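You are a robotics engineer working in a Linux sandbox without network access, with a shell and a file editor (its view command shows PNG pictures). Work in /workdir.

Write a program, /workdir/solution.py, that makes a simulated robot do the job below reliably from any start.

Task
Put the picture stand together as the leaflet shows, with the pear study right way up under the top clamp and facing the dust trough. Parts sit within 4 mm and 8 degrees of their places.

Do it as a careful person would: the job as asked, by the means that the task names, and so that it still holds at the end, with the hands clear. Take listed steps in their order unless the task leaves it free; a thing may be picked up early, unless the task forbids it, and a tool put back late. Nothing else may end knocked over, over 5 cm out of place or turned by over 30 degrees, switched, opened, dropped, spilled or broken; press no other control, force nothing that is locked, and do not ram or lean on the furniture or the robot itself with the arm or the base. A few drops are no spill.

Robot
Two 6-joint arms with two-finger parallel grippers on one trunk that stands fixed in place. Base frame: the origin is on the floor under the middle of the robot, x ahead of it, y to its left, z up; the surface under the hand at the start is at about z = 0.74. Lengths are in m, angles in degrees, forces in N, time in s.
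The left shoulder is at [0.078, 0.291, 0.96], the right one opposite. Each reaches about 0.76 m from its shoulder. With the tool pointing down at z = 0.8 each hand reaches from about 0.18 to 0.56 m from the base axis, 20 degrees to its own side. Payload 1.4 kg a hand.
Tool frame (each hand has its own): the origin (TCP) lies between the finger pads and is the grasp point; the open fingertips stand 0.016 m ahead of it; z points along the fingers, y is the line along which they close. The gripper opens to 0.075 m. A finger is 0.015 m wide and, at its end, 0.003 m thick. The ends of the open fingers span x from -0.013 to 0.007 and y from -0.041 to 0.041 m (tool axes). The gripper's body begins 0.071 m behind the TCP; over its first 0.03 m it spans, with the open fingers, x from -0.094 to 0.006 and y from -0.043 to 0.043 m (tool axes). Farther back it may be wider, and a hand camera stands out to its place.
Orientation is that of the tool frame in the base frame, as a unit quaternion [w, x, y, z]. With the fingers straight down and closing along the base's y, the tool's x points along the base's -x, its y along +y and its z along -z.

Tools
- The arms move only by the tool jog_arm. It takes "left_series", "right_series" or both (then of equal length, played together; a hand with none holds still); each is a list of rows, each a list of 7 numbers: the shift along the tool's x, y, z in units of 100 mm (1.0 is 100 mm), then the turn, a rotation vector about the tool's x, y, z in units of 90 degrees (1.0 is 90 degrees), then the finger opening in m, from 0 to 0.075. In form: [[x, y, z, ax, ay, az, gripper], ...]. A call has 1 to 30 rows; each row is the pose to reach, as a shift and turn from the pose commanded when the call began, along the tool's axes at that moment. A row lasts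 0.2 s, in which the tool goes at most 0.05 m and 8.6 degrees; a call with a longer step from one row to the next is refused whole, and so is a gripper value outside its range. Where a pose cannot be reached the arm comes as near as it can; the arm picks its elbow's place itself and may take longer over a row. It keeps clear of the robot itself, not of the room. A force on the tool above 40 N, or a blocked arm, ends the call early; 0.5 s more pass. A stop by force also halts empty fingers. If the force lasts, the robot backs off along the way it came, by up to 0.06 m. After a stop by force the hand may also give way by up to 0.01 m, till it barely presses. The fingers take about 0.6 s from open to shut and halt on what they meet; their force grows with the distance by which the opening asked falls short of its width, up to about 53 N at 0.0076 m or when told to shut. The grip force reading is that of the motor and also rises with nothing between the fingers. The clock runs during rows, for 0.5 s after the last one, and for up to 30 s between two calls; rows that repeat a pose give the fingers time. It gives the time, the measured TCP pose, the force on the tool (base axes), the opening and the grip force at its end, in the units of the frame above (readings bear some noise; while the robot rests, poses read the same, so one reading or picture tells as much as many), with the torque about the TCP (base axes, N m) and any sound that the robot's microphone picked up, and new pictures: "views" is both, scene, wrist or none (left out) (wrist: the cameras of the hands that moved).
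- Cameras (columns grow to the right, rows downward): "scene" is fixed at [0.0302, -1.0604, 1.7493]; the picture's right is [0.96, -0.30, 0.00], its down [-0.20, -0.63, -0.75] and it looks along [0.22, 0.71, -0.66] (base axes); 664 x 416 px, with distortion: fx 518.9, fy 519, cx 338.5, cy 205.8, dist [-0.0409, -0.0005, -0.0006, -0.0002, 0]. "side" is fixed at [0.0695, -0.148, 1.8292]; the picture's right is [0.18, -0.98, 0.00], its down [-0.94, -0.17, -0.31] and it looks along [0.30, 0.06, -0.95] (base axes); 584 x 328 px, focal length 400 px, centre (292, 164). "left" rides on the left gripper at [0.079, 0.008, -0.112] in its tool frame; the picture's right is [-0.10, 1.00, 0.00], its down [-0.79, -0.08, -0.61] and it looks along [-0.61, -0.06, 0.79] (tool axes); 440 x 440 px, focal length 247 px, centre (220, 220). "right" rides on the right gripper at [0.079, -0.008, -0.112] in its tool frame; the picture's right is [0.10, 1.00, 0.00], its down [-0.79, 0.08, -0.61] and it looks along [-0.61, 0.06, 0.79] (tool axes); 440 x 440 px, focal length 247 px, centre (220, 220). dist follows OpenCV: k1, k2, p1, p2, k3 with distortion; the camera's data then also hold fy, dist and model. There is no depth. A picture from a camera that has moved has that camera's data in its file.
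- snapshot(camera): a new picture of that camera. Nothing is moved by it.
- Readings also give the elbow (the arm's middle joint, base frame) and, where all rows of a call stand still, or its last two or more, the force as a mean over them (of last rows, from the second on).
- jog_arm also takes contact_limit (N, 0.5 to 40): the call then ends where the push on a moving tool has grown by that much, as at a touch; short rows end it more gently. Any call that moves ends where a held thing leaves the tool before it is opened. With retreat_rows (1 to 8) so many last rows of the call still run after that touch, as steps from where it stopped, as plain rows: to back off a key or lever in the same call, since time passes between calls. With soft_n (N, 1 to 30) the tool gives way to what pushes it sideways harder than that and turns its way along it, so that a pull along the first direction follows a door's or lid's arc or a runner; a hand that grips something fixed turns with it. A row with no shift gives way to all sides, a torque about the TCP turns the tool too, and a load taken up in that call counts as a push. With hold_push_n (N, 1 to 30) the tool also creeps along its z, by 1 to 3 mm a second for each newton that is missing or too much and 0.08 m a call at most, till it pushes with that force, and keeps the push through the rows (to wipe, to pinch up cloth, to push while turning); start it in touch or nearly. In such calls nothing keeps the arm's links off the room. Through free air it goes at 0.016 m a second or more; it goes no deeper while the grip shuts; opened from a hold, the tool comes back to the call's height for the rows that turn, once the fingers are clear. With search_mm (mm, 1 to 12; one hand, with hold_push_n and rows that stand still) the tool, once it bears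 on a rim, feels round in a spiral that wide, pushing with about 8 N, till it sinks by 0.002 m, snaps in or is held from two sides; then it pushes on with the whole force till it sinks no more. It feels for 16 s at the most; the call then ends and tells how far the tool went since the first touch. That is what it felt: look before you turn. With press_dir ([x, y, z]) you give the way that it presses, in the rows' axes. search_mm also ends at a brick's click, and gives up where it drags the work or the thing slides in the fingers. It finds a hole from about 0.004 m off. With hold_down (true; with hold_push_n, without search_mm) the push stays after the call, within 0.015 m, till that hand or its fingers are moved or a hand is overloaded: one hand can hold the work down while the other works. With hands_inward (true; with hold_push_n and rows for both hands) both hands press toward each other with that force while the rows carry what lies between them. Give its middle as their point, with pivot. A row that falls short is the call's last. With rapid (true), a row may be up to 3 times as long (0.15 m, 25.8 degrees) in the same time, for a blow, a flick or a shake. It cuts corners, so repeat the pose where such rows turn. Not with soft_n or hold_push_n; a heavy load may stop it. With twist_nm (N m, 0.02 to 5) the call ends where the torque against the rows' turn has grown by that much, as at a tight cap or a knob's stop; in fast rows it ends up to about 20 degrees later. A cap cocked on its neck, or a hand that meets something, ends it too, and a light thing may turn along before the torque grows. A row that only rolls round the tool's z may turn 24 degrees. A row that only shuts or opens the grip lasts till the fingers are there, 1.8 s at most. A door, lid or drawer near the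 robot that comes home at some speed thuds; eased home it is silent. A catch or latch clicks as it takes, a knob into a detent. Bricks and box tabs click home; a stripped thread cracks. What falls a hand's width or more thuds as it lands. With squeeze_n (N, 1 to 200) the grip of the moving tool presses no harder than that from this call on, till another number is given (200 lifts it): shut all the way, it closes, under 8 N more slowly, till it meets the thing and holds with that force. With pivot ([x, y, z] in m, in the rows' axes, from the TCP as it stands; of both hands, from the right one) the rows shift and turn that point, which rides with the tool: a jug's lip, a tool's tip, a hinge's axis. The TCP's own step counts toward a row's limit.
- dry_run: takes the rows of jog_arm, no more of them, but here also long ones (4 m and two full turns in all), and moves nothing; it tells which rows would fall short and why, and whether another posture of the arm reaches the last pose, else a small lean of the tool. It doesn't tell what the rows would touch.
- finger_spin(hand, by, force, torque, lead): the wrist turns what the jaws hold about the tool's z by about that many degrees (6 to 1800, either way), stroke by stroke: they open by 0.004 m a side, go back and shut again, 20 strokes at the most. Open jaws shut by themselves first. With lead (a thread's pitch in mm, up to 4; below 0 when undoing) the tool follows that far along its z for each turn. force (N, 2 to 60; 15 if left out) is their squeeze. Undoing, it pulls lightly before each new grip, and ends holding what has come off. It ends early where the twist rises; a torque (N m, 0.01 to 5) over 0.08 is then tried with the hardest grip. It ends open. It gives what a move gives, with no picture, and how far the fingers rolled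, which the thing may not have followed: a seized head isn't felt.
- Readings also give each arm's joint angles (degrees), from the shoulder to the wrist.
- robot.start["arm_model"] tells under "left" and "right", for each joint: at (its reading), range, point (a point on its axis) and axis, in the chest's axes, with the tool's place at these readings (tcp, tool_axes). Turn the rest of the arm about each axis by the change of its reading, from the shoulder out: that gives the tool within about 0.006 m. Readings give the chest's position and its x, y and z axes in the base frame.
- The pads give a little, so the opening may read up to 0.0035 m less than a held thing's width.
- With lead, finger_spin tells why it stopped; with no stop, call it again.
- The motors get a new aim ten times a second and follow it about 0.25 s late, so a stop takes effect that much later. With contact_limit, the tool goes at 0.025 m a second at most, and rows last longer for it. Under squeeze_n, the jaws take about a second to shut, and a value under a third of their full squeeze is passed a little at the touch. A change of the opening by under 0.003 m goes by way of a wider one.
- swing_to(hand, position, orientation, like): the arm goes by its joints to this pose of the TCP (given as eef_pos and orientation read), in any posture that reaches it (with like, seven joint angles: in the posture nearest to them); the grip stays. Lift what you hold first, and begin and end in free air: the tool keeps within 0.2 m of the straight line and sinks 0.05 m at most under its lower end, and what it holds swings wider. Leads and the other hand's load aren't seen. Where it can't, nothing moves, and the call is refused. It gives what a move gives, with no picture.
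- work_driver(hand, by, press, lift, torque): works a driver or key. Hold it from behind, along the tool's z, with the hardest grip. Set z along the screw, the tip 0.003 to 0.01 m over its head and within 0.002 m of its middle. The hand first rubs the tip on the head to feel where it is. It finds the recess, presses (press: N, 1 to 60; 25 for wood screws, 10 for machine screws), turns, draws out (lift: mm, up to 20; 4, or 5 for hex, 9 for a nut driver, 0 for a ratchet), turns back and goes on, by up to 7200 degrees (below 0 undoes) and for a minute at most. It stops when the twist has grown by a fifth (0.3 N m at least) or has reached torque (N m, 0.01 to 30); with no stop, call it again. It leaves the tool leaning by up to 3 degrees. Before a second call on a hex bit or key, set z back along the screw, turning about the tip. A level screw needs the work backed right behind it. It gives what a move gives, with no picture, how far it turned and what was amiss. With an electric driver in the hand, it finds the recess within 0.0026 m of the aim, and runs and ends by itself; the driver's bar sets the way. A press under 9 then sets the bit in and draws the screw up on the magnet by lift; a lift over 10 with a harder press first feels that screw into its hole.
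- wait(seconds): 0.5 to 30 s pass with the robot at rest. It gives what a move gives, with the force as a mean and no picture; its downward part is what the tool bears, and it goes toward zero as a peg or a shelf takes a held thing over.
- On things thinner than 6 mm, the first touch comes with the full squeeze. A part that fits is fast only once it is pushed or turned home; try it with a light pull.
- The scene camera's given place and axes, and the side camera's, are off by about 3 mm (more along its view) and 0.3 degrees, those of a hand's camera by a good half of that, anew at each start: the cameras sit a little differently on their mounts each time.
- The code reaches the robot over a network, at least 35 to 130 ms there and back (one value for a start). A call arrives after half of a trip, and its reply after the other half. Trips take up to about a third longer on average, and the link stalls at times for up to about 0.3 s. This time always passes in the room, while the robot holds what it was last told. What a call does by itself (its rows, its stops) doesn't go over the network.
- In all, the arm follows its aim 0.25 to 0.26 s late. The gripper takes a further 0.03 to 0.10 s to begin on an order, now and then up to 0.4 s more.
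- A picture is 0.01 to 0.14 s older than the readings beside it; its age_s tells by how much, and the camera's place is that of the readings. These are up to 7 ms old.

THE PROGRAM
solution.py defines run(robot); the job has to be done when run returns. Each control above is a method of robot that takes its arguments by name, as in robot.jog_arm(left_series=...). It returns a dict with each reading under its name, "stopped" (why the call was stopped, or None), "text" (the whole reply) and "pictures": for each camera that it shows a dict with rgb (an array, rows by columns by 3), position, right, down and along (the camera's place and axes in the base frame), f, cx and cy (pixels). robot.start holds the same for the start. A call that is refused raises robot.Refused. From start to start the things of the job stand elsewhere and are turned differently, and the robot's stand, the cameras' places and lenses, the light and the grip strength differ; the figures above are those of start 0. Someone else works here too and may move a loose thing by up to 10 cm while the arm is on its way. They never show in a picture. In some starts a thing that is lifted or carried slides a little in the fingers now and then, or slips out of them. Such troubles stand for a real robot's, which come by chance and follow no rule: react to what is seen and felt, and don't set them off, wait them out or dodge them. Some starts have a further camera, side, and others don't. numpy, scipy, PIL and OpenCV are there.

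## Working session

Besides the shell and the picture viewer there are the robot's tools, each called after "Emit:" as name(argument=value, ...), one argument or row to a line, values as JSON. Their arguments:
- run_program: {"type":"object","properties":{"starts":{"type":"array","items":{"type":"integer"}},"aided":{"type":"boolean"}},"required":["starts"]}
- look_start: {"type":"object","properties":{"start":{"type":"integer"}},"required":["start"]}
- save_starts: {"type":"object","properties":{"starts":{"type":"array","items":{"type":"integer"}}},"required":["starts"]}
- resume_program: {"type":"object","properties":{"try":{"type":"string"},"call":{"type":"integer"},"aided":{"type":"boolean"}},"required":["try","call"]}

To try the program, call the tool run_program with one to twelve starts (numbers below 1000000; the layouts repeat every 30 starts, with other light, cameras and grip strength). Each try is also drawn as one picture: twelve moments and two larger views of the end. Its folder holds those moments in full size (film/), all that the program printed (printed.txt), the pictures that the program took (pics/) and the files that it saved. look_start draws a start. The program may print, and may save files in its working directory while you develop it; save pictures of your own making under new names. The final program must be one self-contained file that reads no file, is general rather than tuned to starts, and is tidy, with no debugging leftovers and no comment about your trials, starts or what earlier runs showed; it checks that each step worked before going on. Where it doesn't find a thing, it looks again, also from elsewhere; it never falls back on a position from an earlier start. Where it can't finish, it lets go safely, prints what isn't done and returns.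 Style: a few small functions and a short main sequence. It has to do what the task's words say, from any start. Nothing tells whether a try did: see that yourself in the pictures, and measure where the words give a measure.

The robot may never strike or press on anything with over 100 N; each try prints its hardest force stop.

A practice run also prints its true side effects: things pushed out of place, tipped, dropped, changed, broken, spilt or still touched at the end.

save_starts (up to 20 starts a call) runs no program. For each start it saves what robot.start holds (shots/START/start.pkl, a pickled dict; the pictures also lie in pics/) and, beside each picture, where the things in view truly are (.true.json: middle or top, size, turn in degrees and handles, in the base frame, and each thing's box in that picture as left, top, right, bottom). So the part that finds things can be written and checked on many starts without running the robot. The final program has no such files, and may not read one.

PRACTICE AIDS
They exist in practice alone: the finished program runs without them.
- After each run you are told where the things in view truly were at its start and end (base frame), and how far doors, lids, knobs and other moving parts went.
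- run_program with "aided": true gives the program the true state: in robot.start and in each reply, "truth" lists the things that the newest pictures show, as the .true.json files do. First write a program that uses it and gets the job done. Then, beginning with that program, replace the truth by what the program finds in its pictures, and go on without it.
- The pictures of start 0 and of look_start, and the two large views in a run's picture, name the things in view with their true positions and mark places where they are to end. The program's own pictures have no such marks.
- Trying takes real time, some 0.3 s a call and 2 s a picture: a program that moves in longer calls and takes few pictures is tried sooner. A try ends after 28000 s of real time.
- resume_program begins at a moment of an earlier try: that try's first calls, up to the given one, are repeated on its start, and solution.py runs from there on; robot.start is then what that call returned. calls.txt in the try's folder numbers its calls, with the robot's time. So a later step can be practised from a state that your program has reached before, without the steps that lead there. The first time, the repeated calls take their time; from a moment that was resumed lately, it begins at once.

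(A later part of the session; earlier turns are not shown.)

```bash
cd /workdir && ls && wc -l src/* dev/*.py | tail -60 && cat src/p1*.py src/p2*.py src/p3*.py
```

```text
build.py
dev
pics
py
runs
shots
solution.py
src
start0
    89 src/p1_geometry.py
   123 src/p2_parts.py
   256 src/p3_arm.py
   231 src/p4_vision.py
   264 src/p5_plan.py
   151 src/p6_watch.py
   227 src/p7_task.py
     9 dev/ed.py
   129 dev/hooks.py
    52 dev/kin.py
    31 dev/lib.py
    61 dev/mov.py
     8 dev/shapes.py
    11 dev/show.py
    55 dev/t1.py
     8 dev/t10.py
    37 dev/t11.py
    11 dev/t12.py
     5 dev/t13.py
    10 dev/t14.py
    10 dev/t15.py
    17 dev/t16.py
    11 dev/t17.py
     8 dev/t18.py
     5 dev/t19.py
    23 dev/t2.py
    25 dev/t20.py
    13 dev/t21.py
     4 dev/t22.py
    12 dev/t23.py
     7 dev/t24.py
    13 dev/t25.py
    10 dev/t26.py
    38 dev/t3.py
     9 dev/t4.py
    19 dev/t5.py
    14 dev/t6.py
    10 dev/t7.py
     9 dev/t8.py
    10 dev/t9.py
    17 dev/v.py
   147 dev/vis.py
    10 dev/x1.py
    11 dev/x2.py
  2220 total
"""Puts the picture stand together: uprights, ledge, dust trough, pear study, top clamp.

Box models of the parts are fitted to the edges in the hand cameras' pictures, which gives both
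the parts' poses and the hands' true poses. A planner picks hand and grasp for each part and
passes it to the other hand where needed. The free hand watches each fitting from the side.
Poses are 4 x 4 matrices, lengths in m, joint angles in degrees.
"""
from contextlib import suppress
from copy import copy
from itertools import product
from operator import itemgetter

import cv2
import numpy as np
from scipy.linalg import block_diag
from scipy.optimize import linprog
from scipy.spatial.transform import Rotation

MM, DEG = 0.001, np.pi / 180
X, Y, Z = np.eye(3)
RANDOM = np.random.default_rng(0)
first = itemgetter(0)


class Trouble(Exception):
    """A step did not go as planned."""


# ---------------------------------------------------------------- poses

def twist(v):
    """The pose(s) given by a shift and a rotation vector."""
    v = np.asarray(v, float)
    T = np.tile(np.eye(4), v.shape[:-1] + (1, 1))
    T[..., :3, 3] = v[..., :3]
    if v[..., 3:].any():
        R = Rotation.from_rotvec(v[..., 3:].reshape(-1, 3)).as_matrix()
        T[..., :3, :3] = R.reshape(v.shape[:-1] + (3, 3))
    return T


def untwist(T):
    return np.concatenate([T[..., :3, 3], Rotation.from_matrix(T[..., :3, :3]).as_rotvec()], -1)


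def shift(p):
    return twist(np.concatenate([p, np.zeros_like(p)], -1))


def slide(axis, lengths):
    return shift(np.multiply.outer(lengths, axis))


def turn(axis, degrees):
    v = np.multiply.outer(degrees, axis) * DEG
    return twist(np.concatenate([np.zeros_like(v), v], -1))


def inv(T):
    return np.linalg.inv(T)


def rotate(T, vectors):
    return vectors @ np.swapaxes(T[..., :3, :3], -1, -2)


def apply(T, points):
    return rotate(T, points) + T[..., None, :3, 3]


def norm(v):
    return np.sqrt(np.einsum("...i,...i", v, v))


def unit(v):
    return v / (norm(v)[..., None] + 1e-12)


def apart(A, B):
    """Distance and angle (degrees) between poses."""
    v = untwist(inv(A) @ B)
    return norm(v[..., :3]), norm(v[..., 3:]) / DEG


def spread(mm, degrees):
    """Standard deviations of a pose, along and about its three axes."""
    return np.r_[np.ones(3) * mm * MM, np.ones(3) * degrees * DEG]


# ---------------------------------------------------------------- shapes of the things

def box(x0, x1, y0, y1, z0, z1):
    return np.array([[x0, y0, z0], [x1, y1, z1]]) * MM


def posts(x, ys, side, z0, z1):
    return [box(x - side / 2, x + side / 2, y - side / 2, y + side / 2, z0, z1) for y in ys]


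def carve(solid, hole):
    """The boxes that are left of one box when another is cut out of it."""
    if (np.minimum(solid[1], hole[1]) <= np.maximum(solid[0], hole[0])).any():
        return [solid]
    solid, pieces = solid.copy(), []
    for axis, end in product((1, 0, 2), (0, 1)):
        if solid[0, axis] < hole[end, axis] < solid[1, axis]:
            pieces.append(solid.copy())
            pieces[-1][1 - end, axis] = solid[end, axis] = hole[end, axis]
    return pieces


def box_distance(boxes, points):
    points = points[..., None, :]
    return norm(np.maximum(np.maximum(boxes[:, 0] - points, points - boxes[:, 1]), 0)).min(-1)


def box_crossed(boxes, eyes, points):
    eyes, slope = eyes[..., None, :], 1 / (points - eyes + 1e-12)[..., None, :]
    a, b = (boxes[:, 0] - eyes) * slope, (boxes[:, 1] - eyes) * slope
    near, far = np.minimum(a, b).max(-1), np.maximum(a, b).min(-1)
    return ((near < far) & (near < 1) & (far > 0)).any(-1)


class Shape:
    """A solid made of boxes, with points strewn along its edges and the ways up in which it may lie."""

    def __init__(self, solids, holes=(), rests=turn(Y, [0, 180, 90, 270])):
        for hole in holes:
            solids = [piece for solid in solids for piece in carve(solid, hole)]
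        self.boxes, self.rests = np.array(solids), rests
        self.bounds = np.array([self.boxes[:, 0].min(0), self.boxes[:, 1].max(0)])
        self.corners = np.array(list(product(*self.bounds.T)))
        points, axis, steps = self.box_edges()
        axes = np.eye(3)
        quarters = np.array([a * axes[axis - 1] + b * axes[axis - 2] for a in (-1, 1) for b in (-1, 1)])
        filled = box_distance(self.boxes, points + 0.1 * MM * quarters) == 0
        edge = filled.sum(0) % 2 == 1
        self.points, self.along = points[edge], (axes[axis] * steps)[edge]
        self.outward = -(quarters * filled[..., None]).sum(0)[edge]

    def box_edges(self):
        rows = []
        for bounds, axis in product(self.boxes, range(3)):
            low, high = bounds[:, axis]
            step = 12 * MM if high - low > 0.28 else 4 * MM
            values = list(bounds.T)
            values[axis] = np.arange(np.ceil((low + MM) / step), (high - MM) / step) * step
            rows += product(*values, [axis], [step])
        rows = np.unique(np.round(rows, 6), axis=0)
        return rows[:, :3], rows[:, 3].astype(int), rows[:, 4:]


# Sizes in mm. In each shape x runs from the stand's front to its back and z is up.
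BOARD = Shape([box(-150, 150, -380, 380, -10, 0), box(60, 100, -365, -165, 0, 22)]
              + posts(105, (220, 310), 35.6, 0, 30)
              + [box(x - 30, x + 30, y - 4.5, y + 4.5, 0, z) for x, z in ((-100, 8), (0, 18)) for y in (180, 340)],
              posts(105, (220, 310), 20.4, 4, 30) + [box(76.5, 83.5, -357, -173, 4, 22)])
FOOT = Shape([box(-75, 75, -125, 125, 0, 22)] + posts(30, (-85, 85), 35, 22, 58),
             posts(30, (-85, 85), 18.8, 22, 58) + [box(-59.3, -16.7, -91.2, 91.2, 16, 22)], turn(Y, [0]))
UPRIGHT = Shape(posts(0, (0,), 18, -30, 190), rests=turn(X, [90, 0]))
LEDGE = Shape([box(-25, 25, -108, 108, -10, 10)],
              posts(9, (-85, 85), 19, -10, 10) + [box(-16, -10, -91.2, 91.2, 2, 10)])
TROUGH = Shape([box(-20, 20, -90, 90, -11, 11)], [box(-18, 18, -88, 88, -9, 11)])
STUDY = Shape([box(-2.5, 2.5, -90, 90, -65, 65)], rests=[])
CLAMP = Shape([box(-25, 25, -108, 108, 0, 14), box(-25, -1, -55, 55, -12, 0)], posts(9, (-85, 85), 19, 0, 14))
ROOM = Shape([box(195, 1000, -1000, 1000, 700, 740), box(-300, 160, -445, 445, 700, 835)]
             + posts(60, (-300, 300), 90, 835, 930) + posts(-60, (0,), 100, 835, 1700))
LEAFLET = Shape([box(0, 100, -310, 270, 0, 320)])
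TABLE_TOP, BOARD_TOP = 0.74, 0.75


class Thing:
    """A shape with a pose, which rides on its parent: another thing, a hand or nothing."""

    def __init__(self, name, shape, parent=None, at=None):
        self.name, self.shape, self.parent = name, shape, parent
        self.local = None if at is None else shift(np.array(at) * MM)

    @property
    def pose(self):
        return self.parent.pose @ self.local if self.parent else self.local

    @property
    def pivot(self):
        """The frame about which the thing is apt to shift: the fingers if it is held."""
        return self.parent.pose if self.held else self.pose

    @property
    def held(self):
        return isinstance(self.parent, Arm)

    def put(self, pose, parent=None):
        self.parent, self.local = parent, inv(parent.pose) @ pose if parent else pose

    def nudge(self, v):
        self.put(self.pivot @ twist(v) @ inv(self.pivot) @ self.pose, self.parent)

    def chain(self):
        return [self] + (self.parent.chain() if self.parent else [])

    def distance(self, points):
        points = apply(inv(self.pose), points)
        distance = box_distance(self.shape.bounds[None], points)
        near = distance < 0.07
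        distance[near] = box_distance(self.shape.boxes, points[near])
        return distance

    def hides(self, eyes, points):
        eyes, points = np.broadcast_arrays(apply(inv(self.pose), eyes), apply(inv(self.pose), points))
        hidden = box_crossed(self.shape.bounds[None], eyes, points)
        hidden[hidden] = box_crossed(self.shape.boxes, eyes[hidden], points[hidden])
        return hidden
# ---------------------------------------------------------------- the arms

UPPER_ARM, FOREARM, FOREARM_BEND, WRIST, SHOULDER_OUT = 0.264, 0.2523, 13.76, 0.074, 0.02
WRIST_TO_TOOL = np.array([0.044, 0.0, 0.1663])
# Degrees by which a moving joint trails its aim: in any case, and per m of the hand's lever.
FRICTION, LEVER_FRICTION = np.array([0.3, -0.1, 0, 0.5, 0.6, 0.55]), 2.7
STIFFNESS = np.array([80, 80, 80, 10, 10, 10]) * DEG  # N m per degree
WIDE_OPEN, NO_LOAD = 0.075, (0 * Z, 0 * Z)
# Standard deviations of what lies between readings and truth. Per joint: offset, sag under the
# hand's weight, gain and play; last the shifts of the shoulder and of the camera.
ARM_ERRORS = np.array([[3, 3, 3, 4, 2.5, 2.5], [1, 1, 1, 8, 8, 1], [0.006] * 6,
                       [0.12, 0.1, 0.1, 0.2, 0.25, 0.2], np.array([25, 25, 5, 1.5, 1.5, 1.5]) * MM])
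FINGER = [(0.016, -0.005, 0.003), (0.004, -0.013, 0.005), (-0.008, -0.023, 0.007), (-0.024, -0.036, 0.013),
          (-0.04, -0.052, 0.02), (-0.06, -0.092, 0.0245)]  # sections: z, x of the back edge, thickness
HAND_BALLS = np.array([(x, y, -0.084, 0.024) for x in (-0.008, -0.044, -0.08) for y in (-0.027, 0, 0.027)]
                      + [(-0.044, 0, z, 0.037) for z in (-0.115, -0.145, -0.175)]
                      + [(x, 0, -0.125, 0.014) for x in (0.005, 0.03, 0.055)] + [(0.087, 0, -0.123, 0.026)])
LINK_BALLS = [np.array([(0, 0, z, 0.05) for z in (0.14, 0.2, 0.264)]),
              np.array([(-0.03, 0, 0.06, 0.05), (-0.02, 0, 0.12, 0.045), (-0.01, 0, 0.18, 0.045), (0, 0, 0.25, 0.048)]),
              np.array([(-0.058, 0, 0.074, 0.048), (-0.03, 0, 0.03, 0.04)])]


def hand_balls(opening):
    """Balls (x, y, z, radius) that fill a hand, in its tool frame."""
    fingers = [(x, side * thick / 2, min(z, 0.0145), thick / 2) for z, back, thick in FINGER
               for x in np.linspace(back + thick / 2, 0.008 - thick / 2, 3) for side in (-1, 1)]
    outward = np.vstack([np.sign(fingers) * [0, 0.5, 0, 0], 0 * HAND_BALLS])
    return np.vstack([fingers, HAND_BALLS]) + np.multiply.outer(opening, outward)


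def ball_gap(points, radii, others, other_radii):
    """The least gap between two sets of balls; the first set may come in many poses."""
    squares = (points ** 2).sum(-1)[..., None] + (others ** 2).sum(-1) - 2 * points @ others.T
    return ((np.sqrt(np.abs(squares)) - other_radii).min(-1) - radii).min(-1)


class Linkage:
    """An arm's kinematics, with a running estimate of how it differs from its readings."""

    def __init__(self, name, start):
        model = start["arm_model"][name]
        self.sign = -1 if name == "left" else 1
        self.base = np.add(start["chest position"], model["point"][0][:2] + model["point"][1][2:])
        self.limits = np.delete(model["range"], 2, 0).T
        self.errors, self.doubt = np.zeros((5, 6)), np.diag(ARM_ERRORS.ravel() ** 2)

    def links(self, q):
        """Frames of the upper arm, forearm, wrist and tool."""
        q = np.moveaxis(q, -1, 0)
        upper = shift(self.base) @ turn(Z, self.sign * q[0]) @ slide(X, SHOULDER_OUT) @ turn(Y, q[1])
        fore = upper @ slide(Z, UPPER_ARM) @ turn(Y, q[2] - FOREARM_BEND)
        wrist = fore @ slide(Z, FOREARM) @ turn(Y, q[3] + FOREARM_BEND)
        hand = wrist @ slide(Z, WRIST) @ turn(X, self.sign * (q[4] - 90)) @ turn(Z, self.sign * q[5])
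        return upper, fore, wrist, hand @ shift(WRIST_TO_TOOL)

    def solve(self, T):
        """Joint angles for tool pose(s), and the reach that is left to spare."""
        R = T[..., :3, :3]
        x, y, z = np.moveaxis(T[..., :3, 3] - R @ WRIST_TO_TOOL - self.base, -1, 0)
        yaw = np.arctan2(y, x)
        out, side, up = np.moveaxis(turn(Z, -yaw / DEG)[..., :3, :3] @ R, (-2, -1), (0, 1))
        pitch = np.arctan2(out[2], up[2]) % (2 * np.pi)
        r, h = np.hypot(x, y) - SHOULDER_OUT - WRIST * np.sin(pitch), z - WRIST * np.cos(pitch)
        bend = np.arccos(np.clip((r * r + h * h - UPPER_ARM ** 2 - FOREARM ** 2) / (2 * UPPER_ARM * FOREARM), -1, 1))
        shoulder = np.arctan2(r, h) - np.arctan2(FOREARM * np.sin(bend), UPPER_ARM + FOREARM * np.cos(bend))
        elbow = bend + FOREARM_BEND * DEG
        q = [self.sign * yaw, shoulder, elbow, pitch - shoulder - elbow,
             np.arccos(np.clip(self.sign * side[2], -1, 1)), self.sign * np.arctan2(side[0], side[1])]
        return np.stack(q, -1) / DEG, UPPER_ARM + FOREARM - np.hypot(r, h)

    def jacobian(self, q):
        """The tool's motion in its own frame for one degree of each joint."""
        return untwist(inv(self.links(q)[3]) @ self.links(q + 0.01 * np.eye(6))[3]).T / 0.01

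    def error_terms(self, q):
        """How much of its offset, sag, gain and play shows in each joint at these angles."""
        upper, fore, wrist, tool = self.links(q)
        weight, levers = apply(tool, HAND_BALLS[9:10, :3])[..., 0, :], np.zeros_like(q)
        for joint, frame in enumerate((upper, fore, wrist, wrist @ slide(Z, WRIST) @ turn(Z, 90)), 1):
            levers[..., joint] = np.cross(frame[..., :3, 1], weight - frame[..., :3, 3])[..., 2]
        return np.stack([np.ones_like(q), levers, q - self.limits.mean(0), np.ones_like(q)], -2)

    def joint_errors(self, q):
        return (self.error_terms(q) * self.errors[:4]).sum(-2)

    def true_links(self, q):
        links = [shift(self.errors[4, :3]) @ link for link in self.links(q + self.joint_errors(q))]
        return links[:3] + [links[3] @ shift(self.errors[4, 3:])]

    def reach(self, T):
        """The readings at which the tool is truly at pose(s) T, and the margin to the arm's limits."""
        q, spare = self.solve(shift(-self.errors[4, :3]) @ T @ shift(-self.errors[4, 3:]))
        q = q - self.joint_errors(q)
        margins = np.minimum(q - self.limits[0], self.limits[1] - q) - [0, 0, 0, 0, 12, 0]
        return q, np.minimum(margins.min(-1), np.minimum(spare / MM, q[..., 2] - FOREARM_BEND - 10))

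    def error_effects(self, q):
        """The tool's motion for one unit of each of the arm's errors."""
        J, tool = self.jacobian(q + self.joint_errors(q)), self.true_links(q)[3]
        shifts = np.vstack([np.hstack([tool[:3, :3].T, np.eye(3)]), np.zeros((3, 6))])
        return np.hstack([J * terms for terms in self.error_terms(q)] + [shifts])

    def tool_doubt(self, q):
        effects = self.error_effects(q)
        return effects @ self.doubt @ effects.T + np.diag(spread(0.1, 0.03) ** 2)

    def learn(self, q, seen, seen_doubt):
        """Kalman update from the tool's pose as the camera has found it."""
        before = self.tool_doubt(q)
        gain = self.doubt @ self.error_effects(q).T @ inv(before)
        for _ in range(2):
            self.errors += (gain @ untwist(inv(self.true_links(q)[3]) @ seen)).reshape(5, 6)
        self.doubt -= gain @ (before - seen_doubt) @ gain.T

    def forget_play(self, travel):
        keep = np.ones((5, 6))
        keep[3] = 0.95 * np.exp(-travel / 4)
        self.errors *= keep
        self.doubt = self.doubt * np.outer(keep, keep) + np.diag(((1 - keep ** 2) * ARM_ERRORS ** 2).ravel())

    def balls(self, q, opening):
        """Centres and radii of balls that fill the whole arm."""
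        sets = zip(self.true_links(q), LINK_BALLS + [hand_balls(opening)])
        centres = [apply(link, balls[..., :3]) for link, balls in sets]
        return np.concatenate(centres, -2), np.vstack(LINK_BALLS + [hand_balls(0)])[:, 3]


class Eye:
    """A camera; `pose` is that of the frame which carries it."""

    def __init__(self, name, picture, carrier=None):
        camera = shift(picture["position"])
        camera[:3, :3] = Rotation.from_matrix(np.c_[picture["right"], picture["down"], picture["along"]]).as_matrix()
        self.name, self.pose = name, camera if carrier is None else carrier
        self.mount, self.size = inv(self.pose) @ camera, picture["rgb"].shape[:2]
        self.focal, self.centre = picture["f"], np.array([picture["cx"], picture["cy"]]) - 0.5

    @property
    def camera(self):
        return self.pose @ self.mount

    @property
    def pivot(self):
        return self.pose

    def nudge(self, v):
        self.pose = self.pose @ twist(v)

    def chain(self):
        return [self]

    def pose_doubt(self):
        return np.diag(spread(4, 0.4) ** 2)

    def pixels(self, points):
        """Where points of the camera's frame show in its picture."""
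        return points[..., :2] / np.maximum(points[..., 2:], MM) * self.focal + self.centre

    def field(self):
        return np.ones(self.size, np.uint8)


class Arm(Linkage, Eye):
    """Moves one arm; `q` are its readings and `pose` is where its tool truly is."""

    def __init__(self, robot, name, pair):
        Linkage.__init__(self, name, robot.start)
        self.robot, self.name, self.pair, self.grip = robot, name, pair, WIDE_OPEN
        self.trim, self.load = np.zeros(6), NO_LOAD
        self.restart(robot.start)
        Eye.__init__(self, name, robot.start["pictures"][name], self.pose)

    def pose_doubt(self):
        return self.tool_doubt(self.q)

    def field(self):
        """The pixels of the hand's camera that its own gripper leaves free."""
        field, sections = super().field(), zip(FINGER, FINGER[1:] + [(-0.074, -0.094, 0.0245)])
        hulls = [[(x, side * (self.opening / 2 + y), z) for z, back, thick in pair for x in (0.008, back) for y in (0, thick)]
                 for pair in sections for side in (-1, 1)]
        for hull in hulls + [list(product((0.008, -0.094), (-0.043, 0.043), (-0.063, -0.125)))]:
            outline = self.pixels(apply(inv(self.mount), np.array(hull)))
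            cv2.fillConvexPoly(field, cv2.convexHull(outline.round().astype(np.int32)), 0)
        return field

    def read(self, reply):
        rotation = Rotation.from_quat(np.roll(reply[self.name + "_orientation"], -1))
        self.q = self.solve(twist(np.r_[reply[self.name + "_eef_pos"], rotation.as_rotvec()]))[0]
        self.opening = reply[self.name + "_gripper_width"]
        self.pose = self.true_links(self.q)[3]

    def restart(self, reply):
        """Takes the measured pose as the commanded one, as the robot does at first and after a stop."""
        self.read(reply)
        self.aim, self.lean = self.links(self.q)[3], np.zeros(6)

    def send(self, aims, **options):
        """Plays poses as rows, cutting steps that are too long for a row."""
        poses = [self.aim]
        for aim in aims:
            step = untwist(inv(poses[-1]) @ aim)
            count = int(max(norm(step[:3]) / 0.047, norm(step[3:]) / (8.2 * DEG))) + 1
            poses += list(poses[-1] @ twist(np.outer(np.arange(1, count + 1) / count, step)))
        for k in range(1, len(poses), 30):
            batch, before = np.array(poses[k:k + 30]), self.q
            rows = np.c_[untwist(inv(self.aim) @ batch) / spread(100, 90), np.full(len(batch), self.grip)]
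            reply = self.robot.jog_arm(**{self.name + "_series": rows.tolist()}, **options)
            self.read(reply)
            self.forget_play(np.abs(self.q - before))
            self.aim = batch[-1]
            if reply["stopped"]:
                for arm in self.pair:
                    arm.restart(reply)
                raise Trouble(reply["stopped"])

    def lead(self, q, force, at):
        """By how many degrees the aims must lead the soft joints for a force (N) at a point of the tool."""
        J = self.jacobian(q).T / DEG
        return rotate(self.links(q)[3], J[:, :3] + np.cross(J[:, 3:], at)) @ force / STIFFNESS

    def follow(self, path, push=0 * Z, at=0 * Z):
        """Goes through joint angles, making up for friction and load; a point of the tool may push."""
        aims, last = [], self.q
        for q, force in zip(path, np.broadcast_to(push, (len(path), 3))):
            self.lean, last = np.clip(self.lean + (q - last) / 0.25, -1, 1), q
            friction = FRICTION + LEVER_FRICTION * np.abs(self.error_terms(q)[1])
            aims.append(q + self.lean * friction + self.trim + self.lead(q, force, at) + self.lead(q, *self.load))
        self.send(self.links(np.array(aims + aims[-1:]))[3])

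    def glide(self, goal, pace=0.012, **options):
        """Goes straight to a pose, by `pace` m a row."""
        step = untwist(inv(self.pose) @ goal)
        count = int(max(norm(step[:3]), 0.2 * norm(step[3:])) / pace) + 1
        path, margin = self.reach(self.pose @ twist(np.outer(np.arange(1, count + 1) / count, step)))
        if margin.min() < -3 or np.abs(np.diff(np.vstack([self.q, path]), axis=0)).max() > 30:
            raise Trouble("a straight move is out of reach")
        self.follow(path, **options)

    def settle(self, goal, within=1.5 * MM, points=np.zeros((1, 3)), tries=4):
        """Glides to a pose through free air and trims until points of the tool frame are there."""
        for _ in range(tries):
            self.glide(goal)
            if norm(apply(goal, points) - apply(self.pose, points)).max() < within:
                return
            self.trim = np.clip(self.trim + 0.4 * (self.reach(goal)[0] - self.q), -3, 3)

    def relax(self):
        """Stays where it is without pressing on anything."""
        self.lean, self.trim = np.zeros((2, 6))
        self.follow([self.q])

    def set_grip(self, opening, **options):
        self.grip = opening
        self.send([self.aim], **options)
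```

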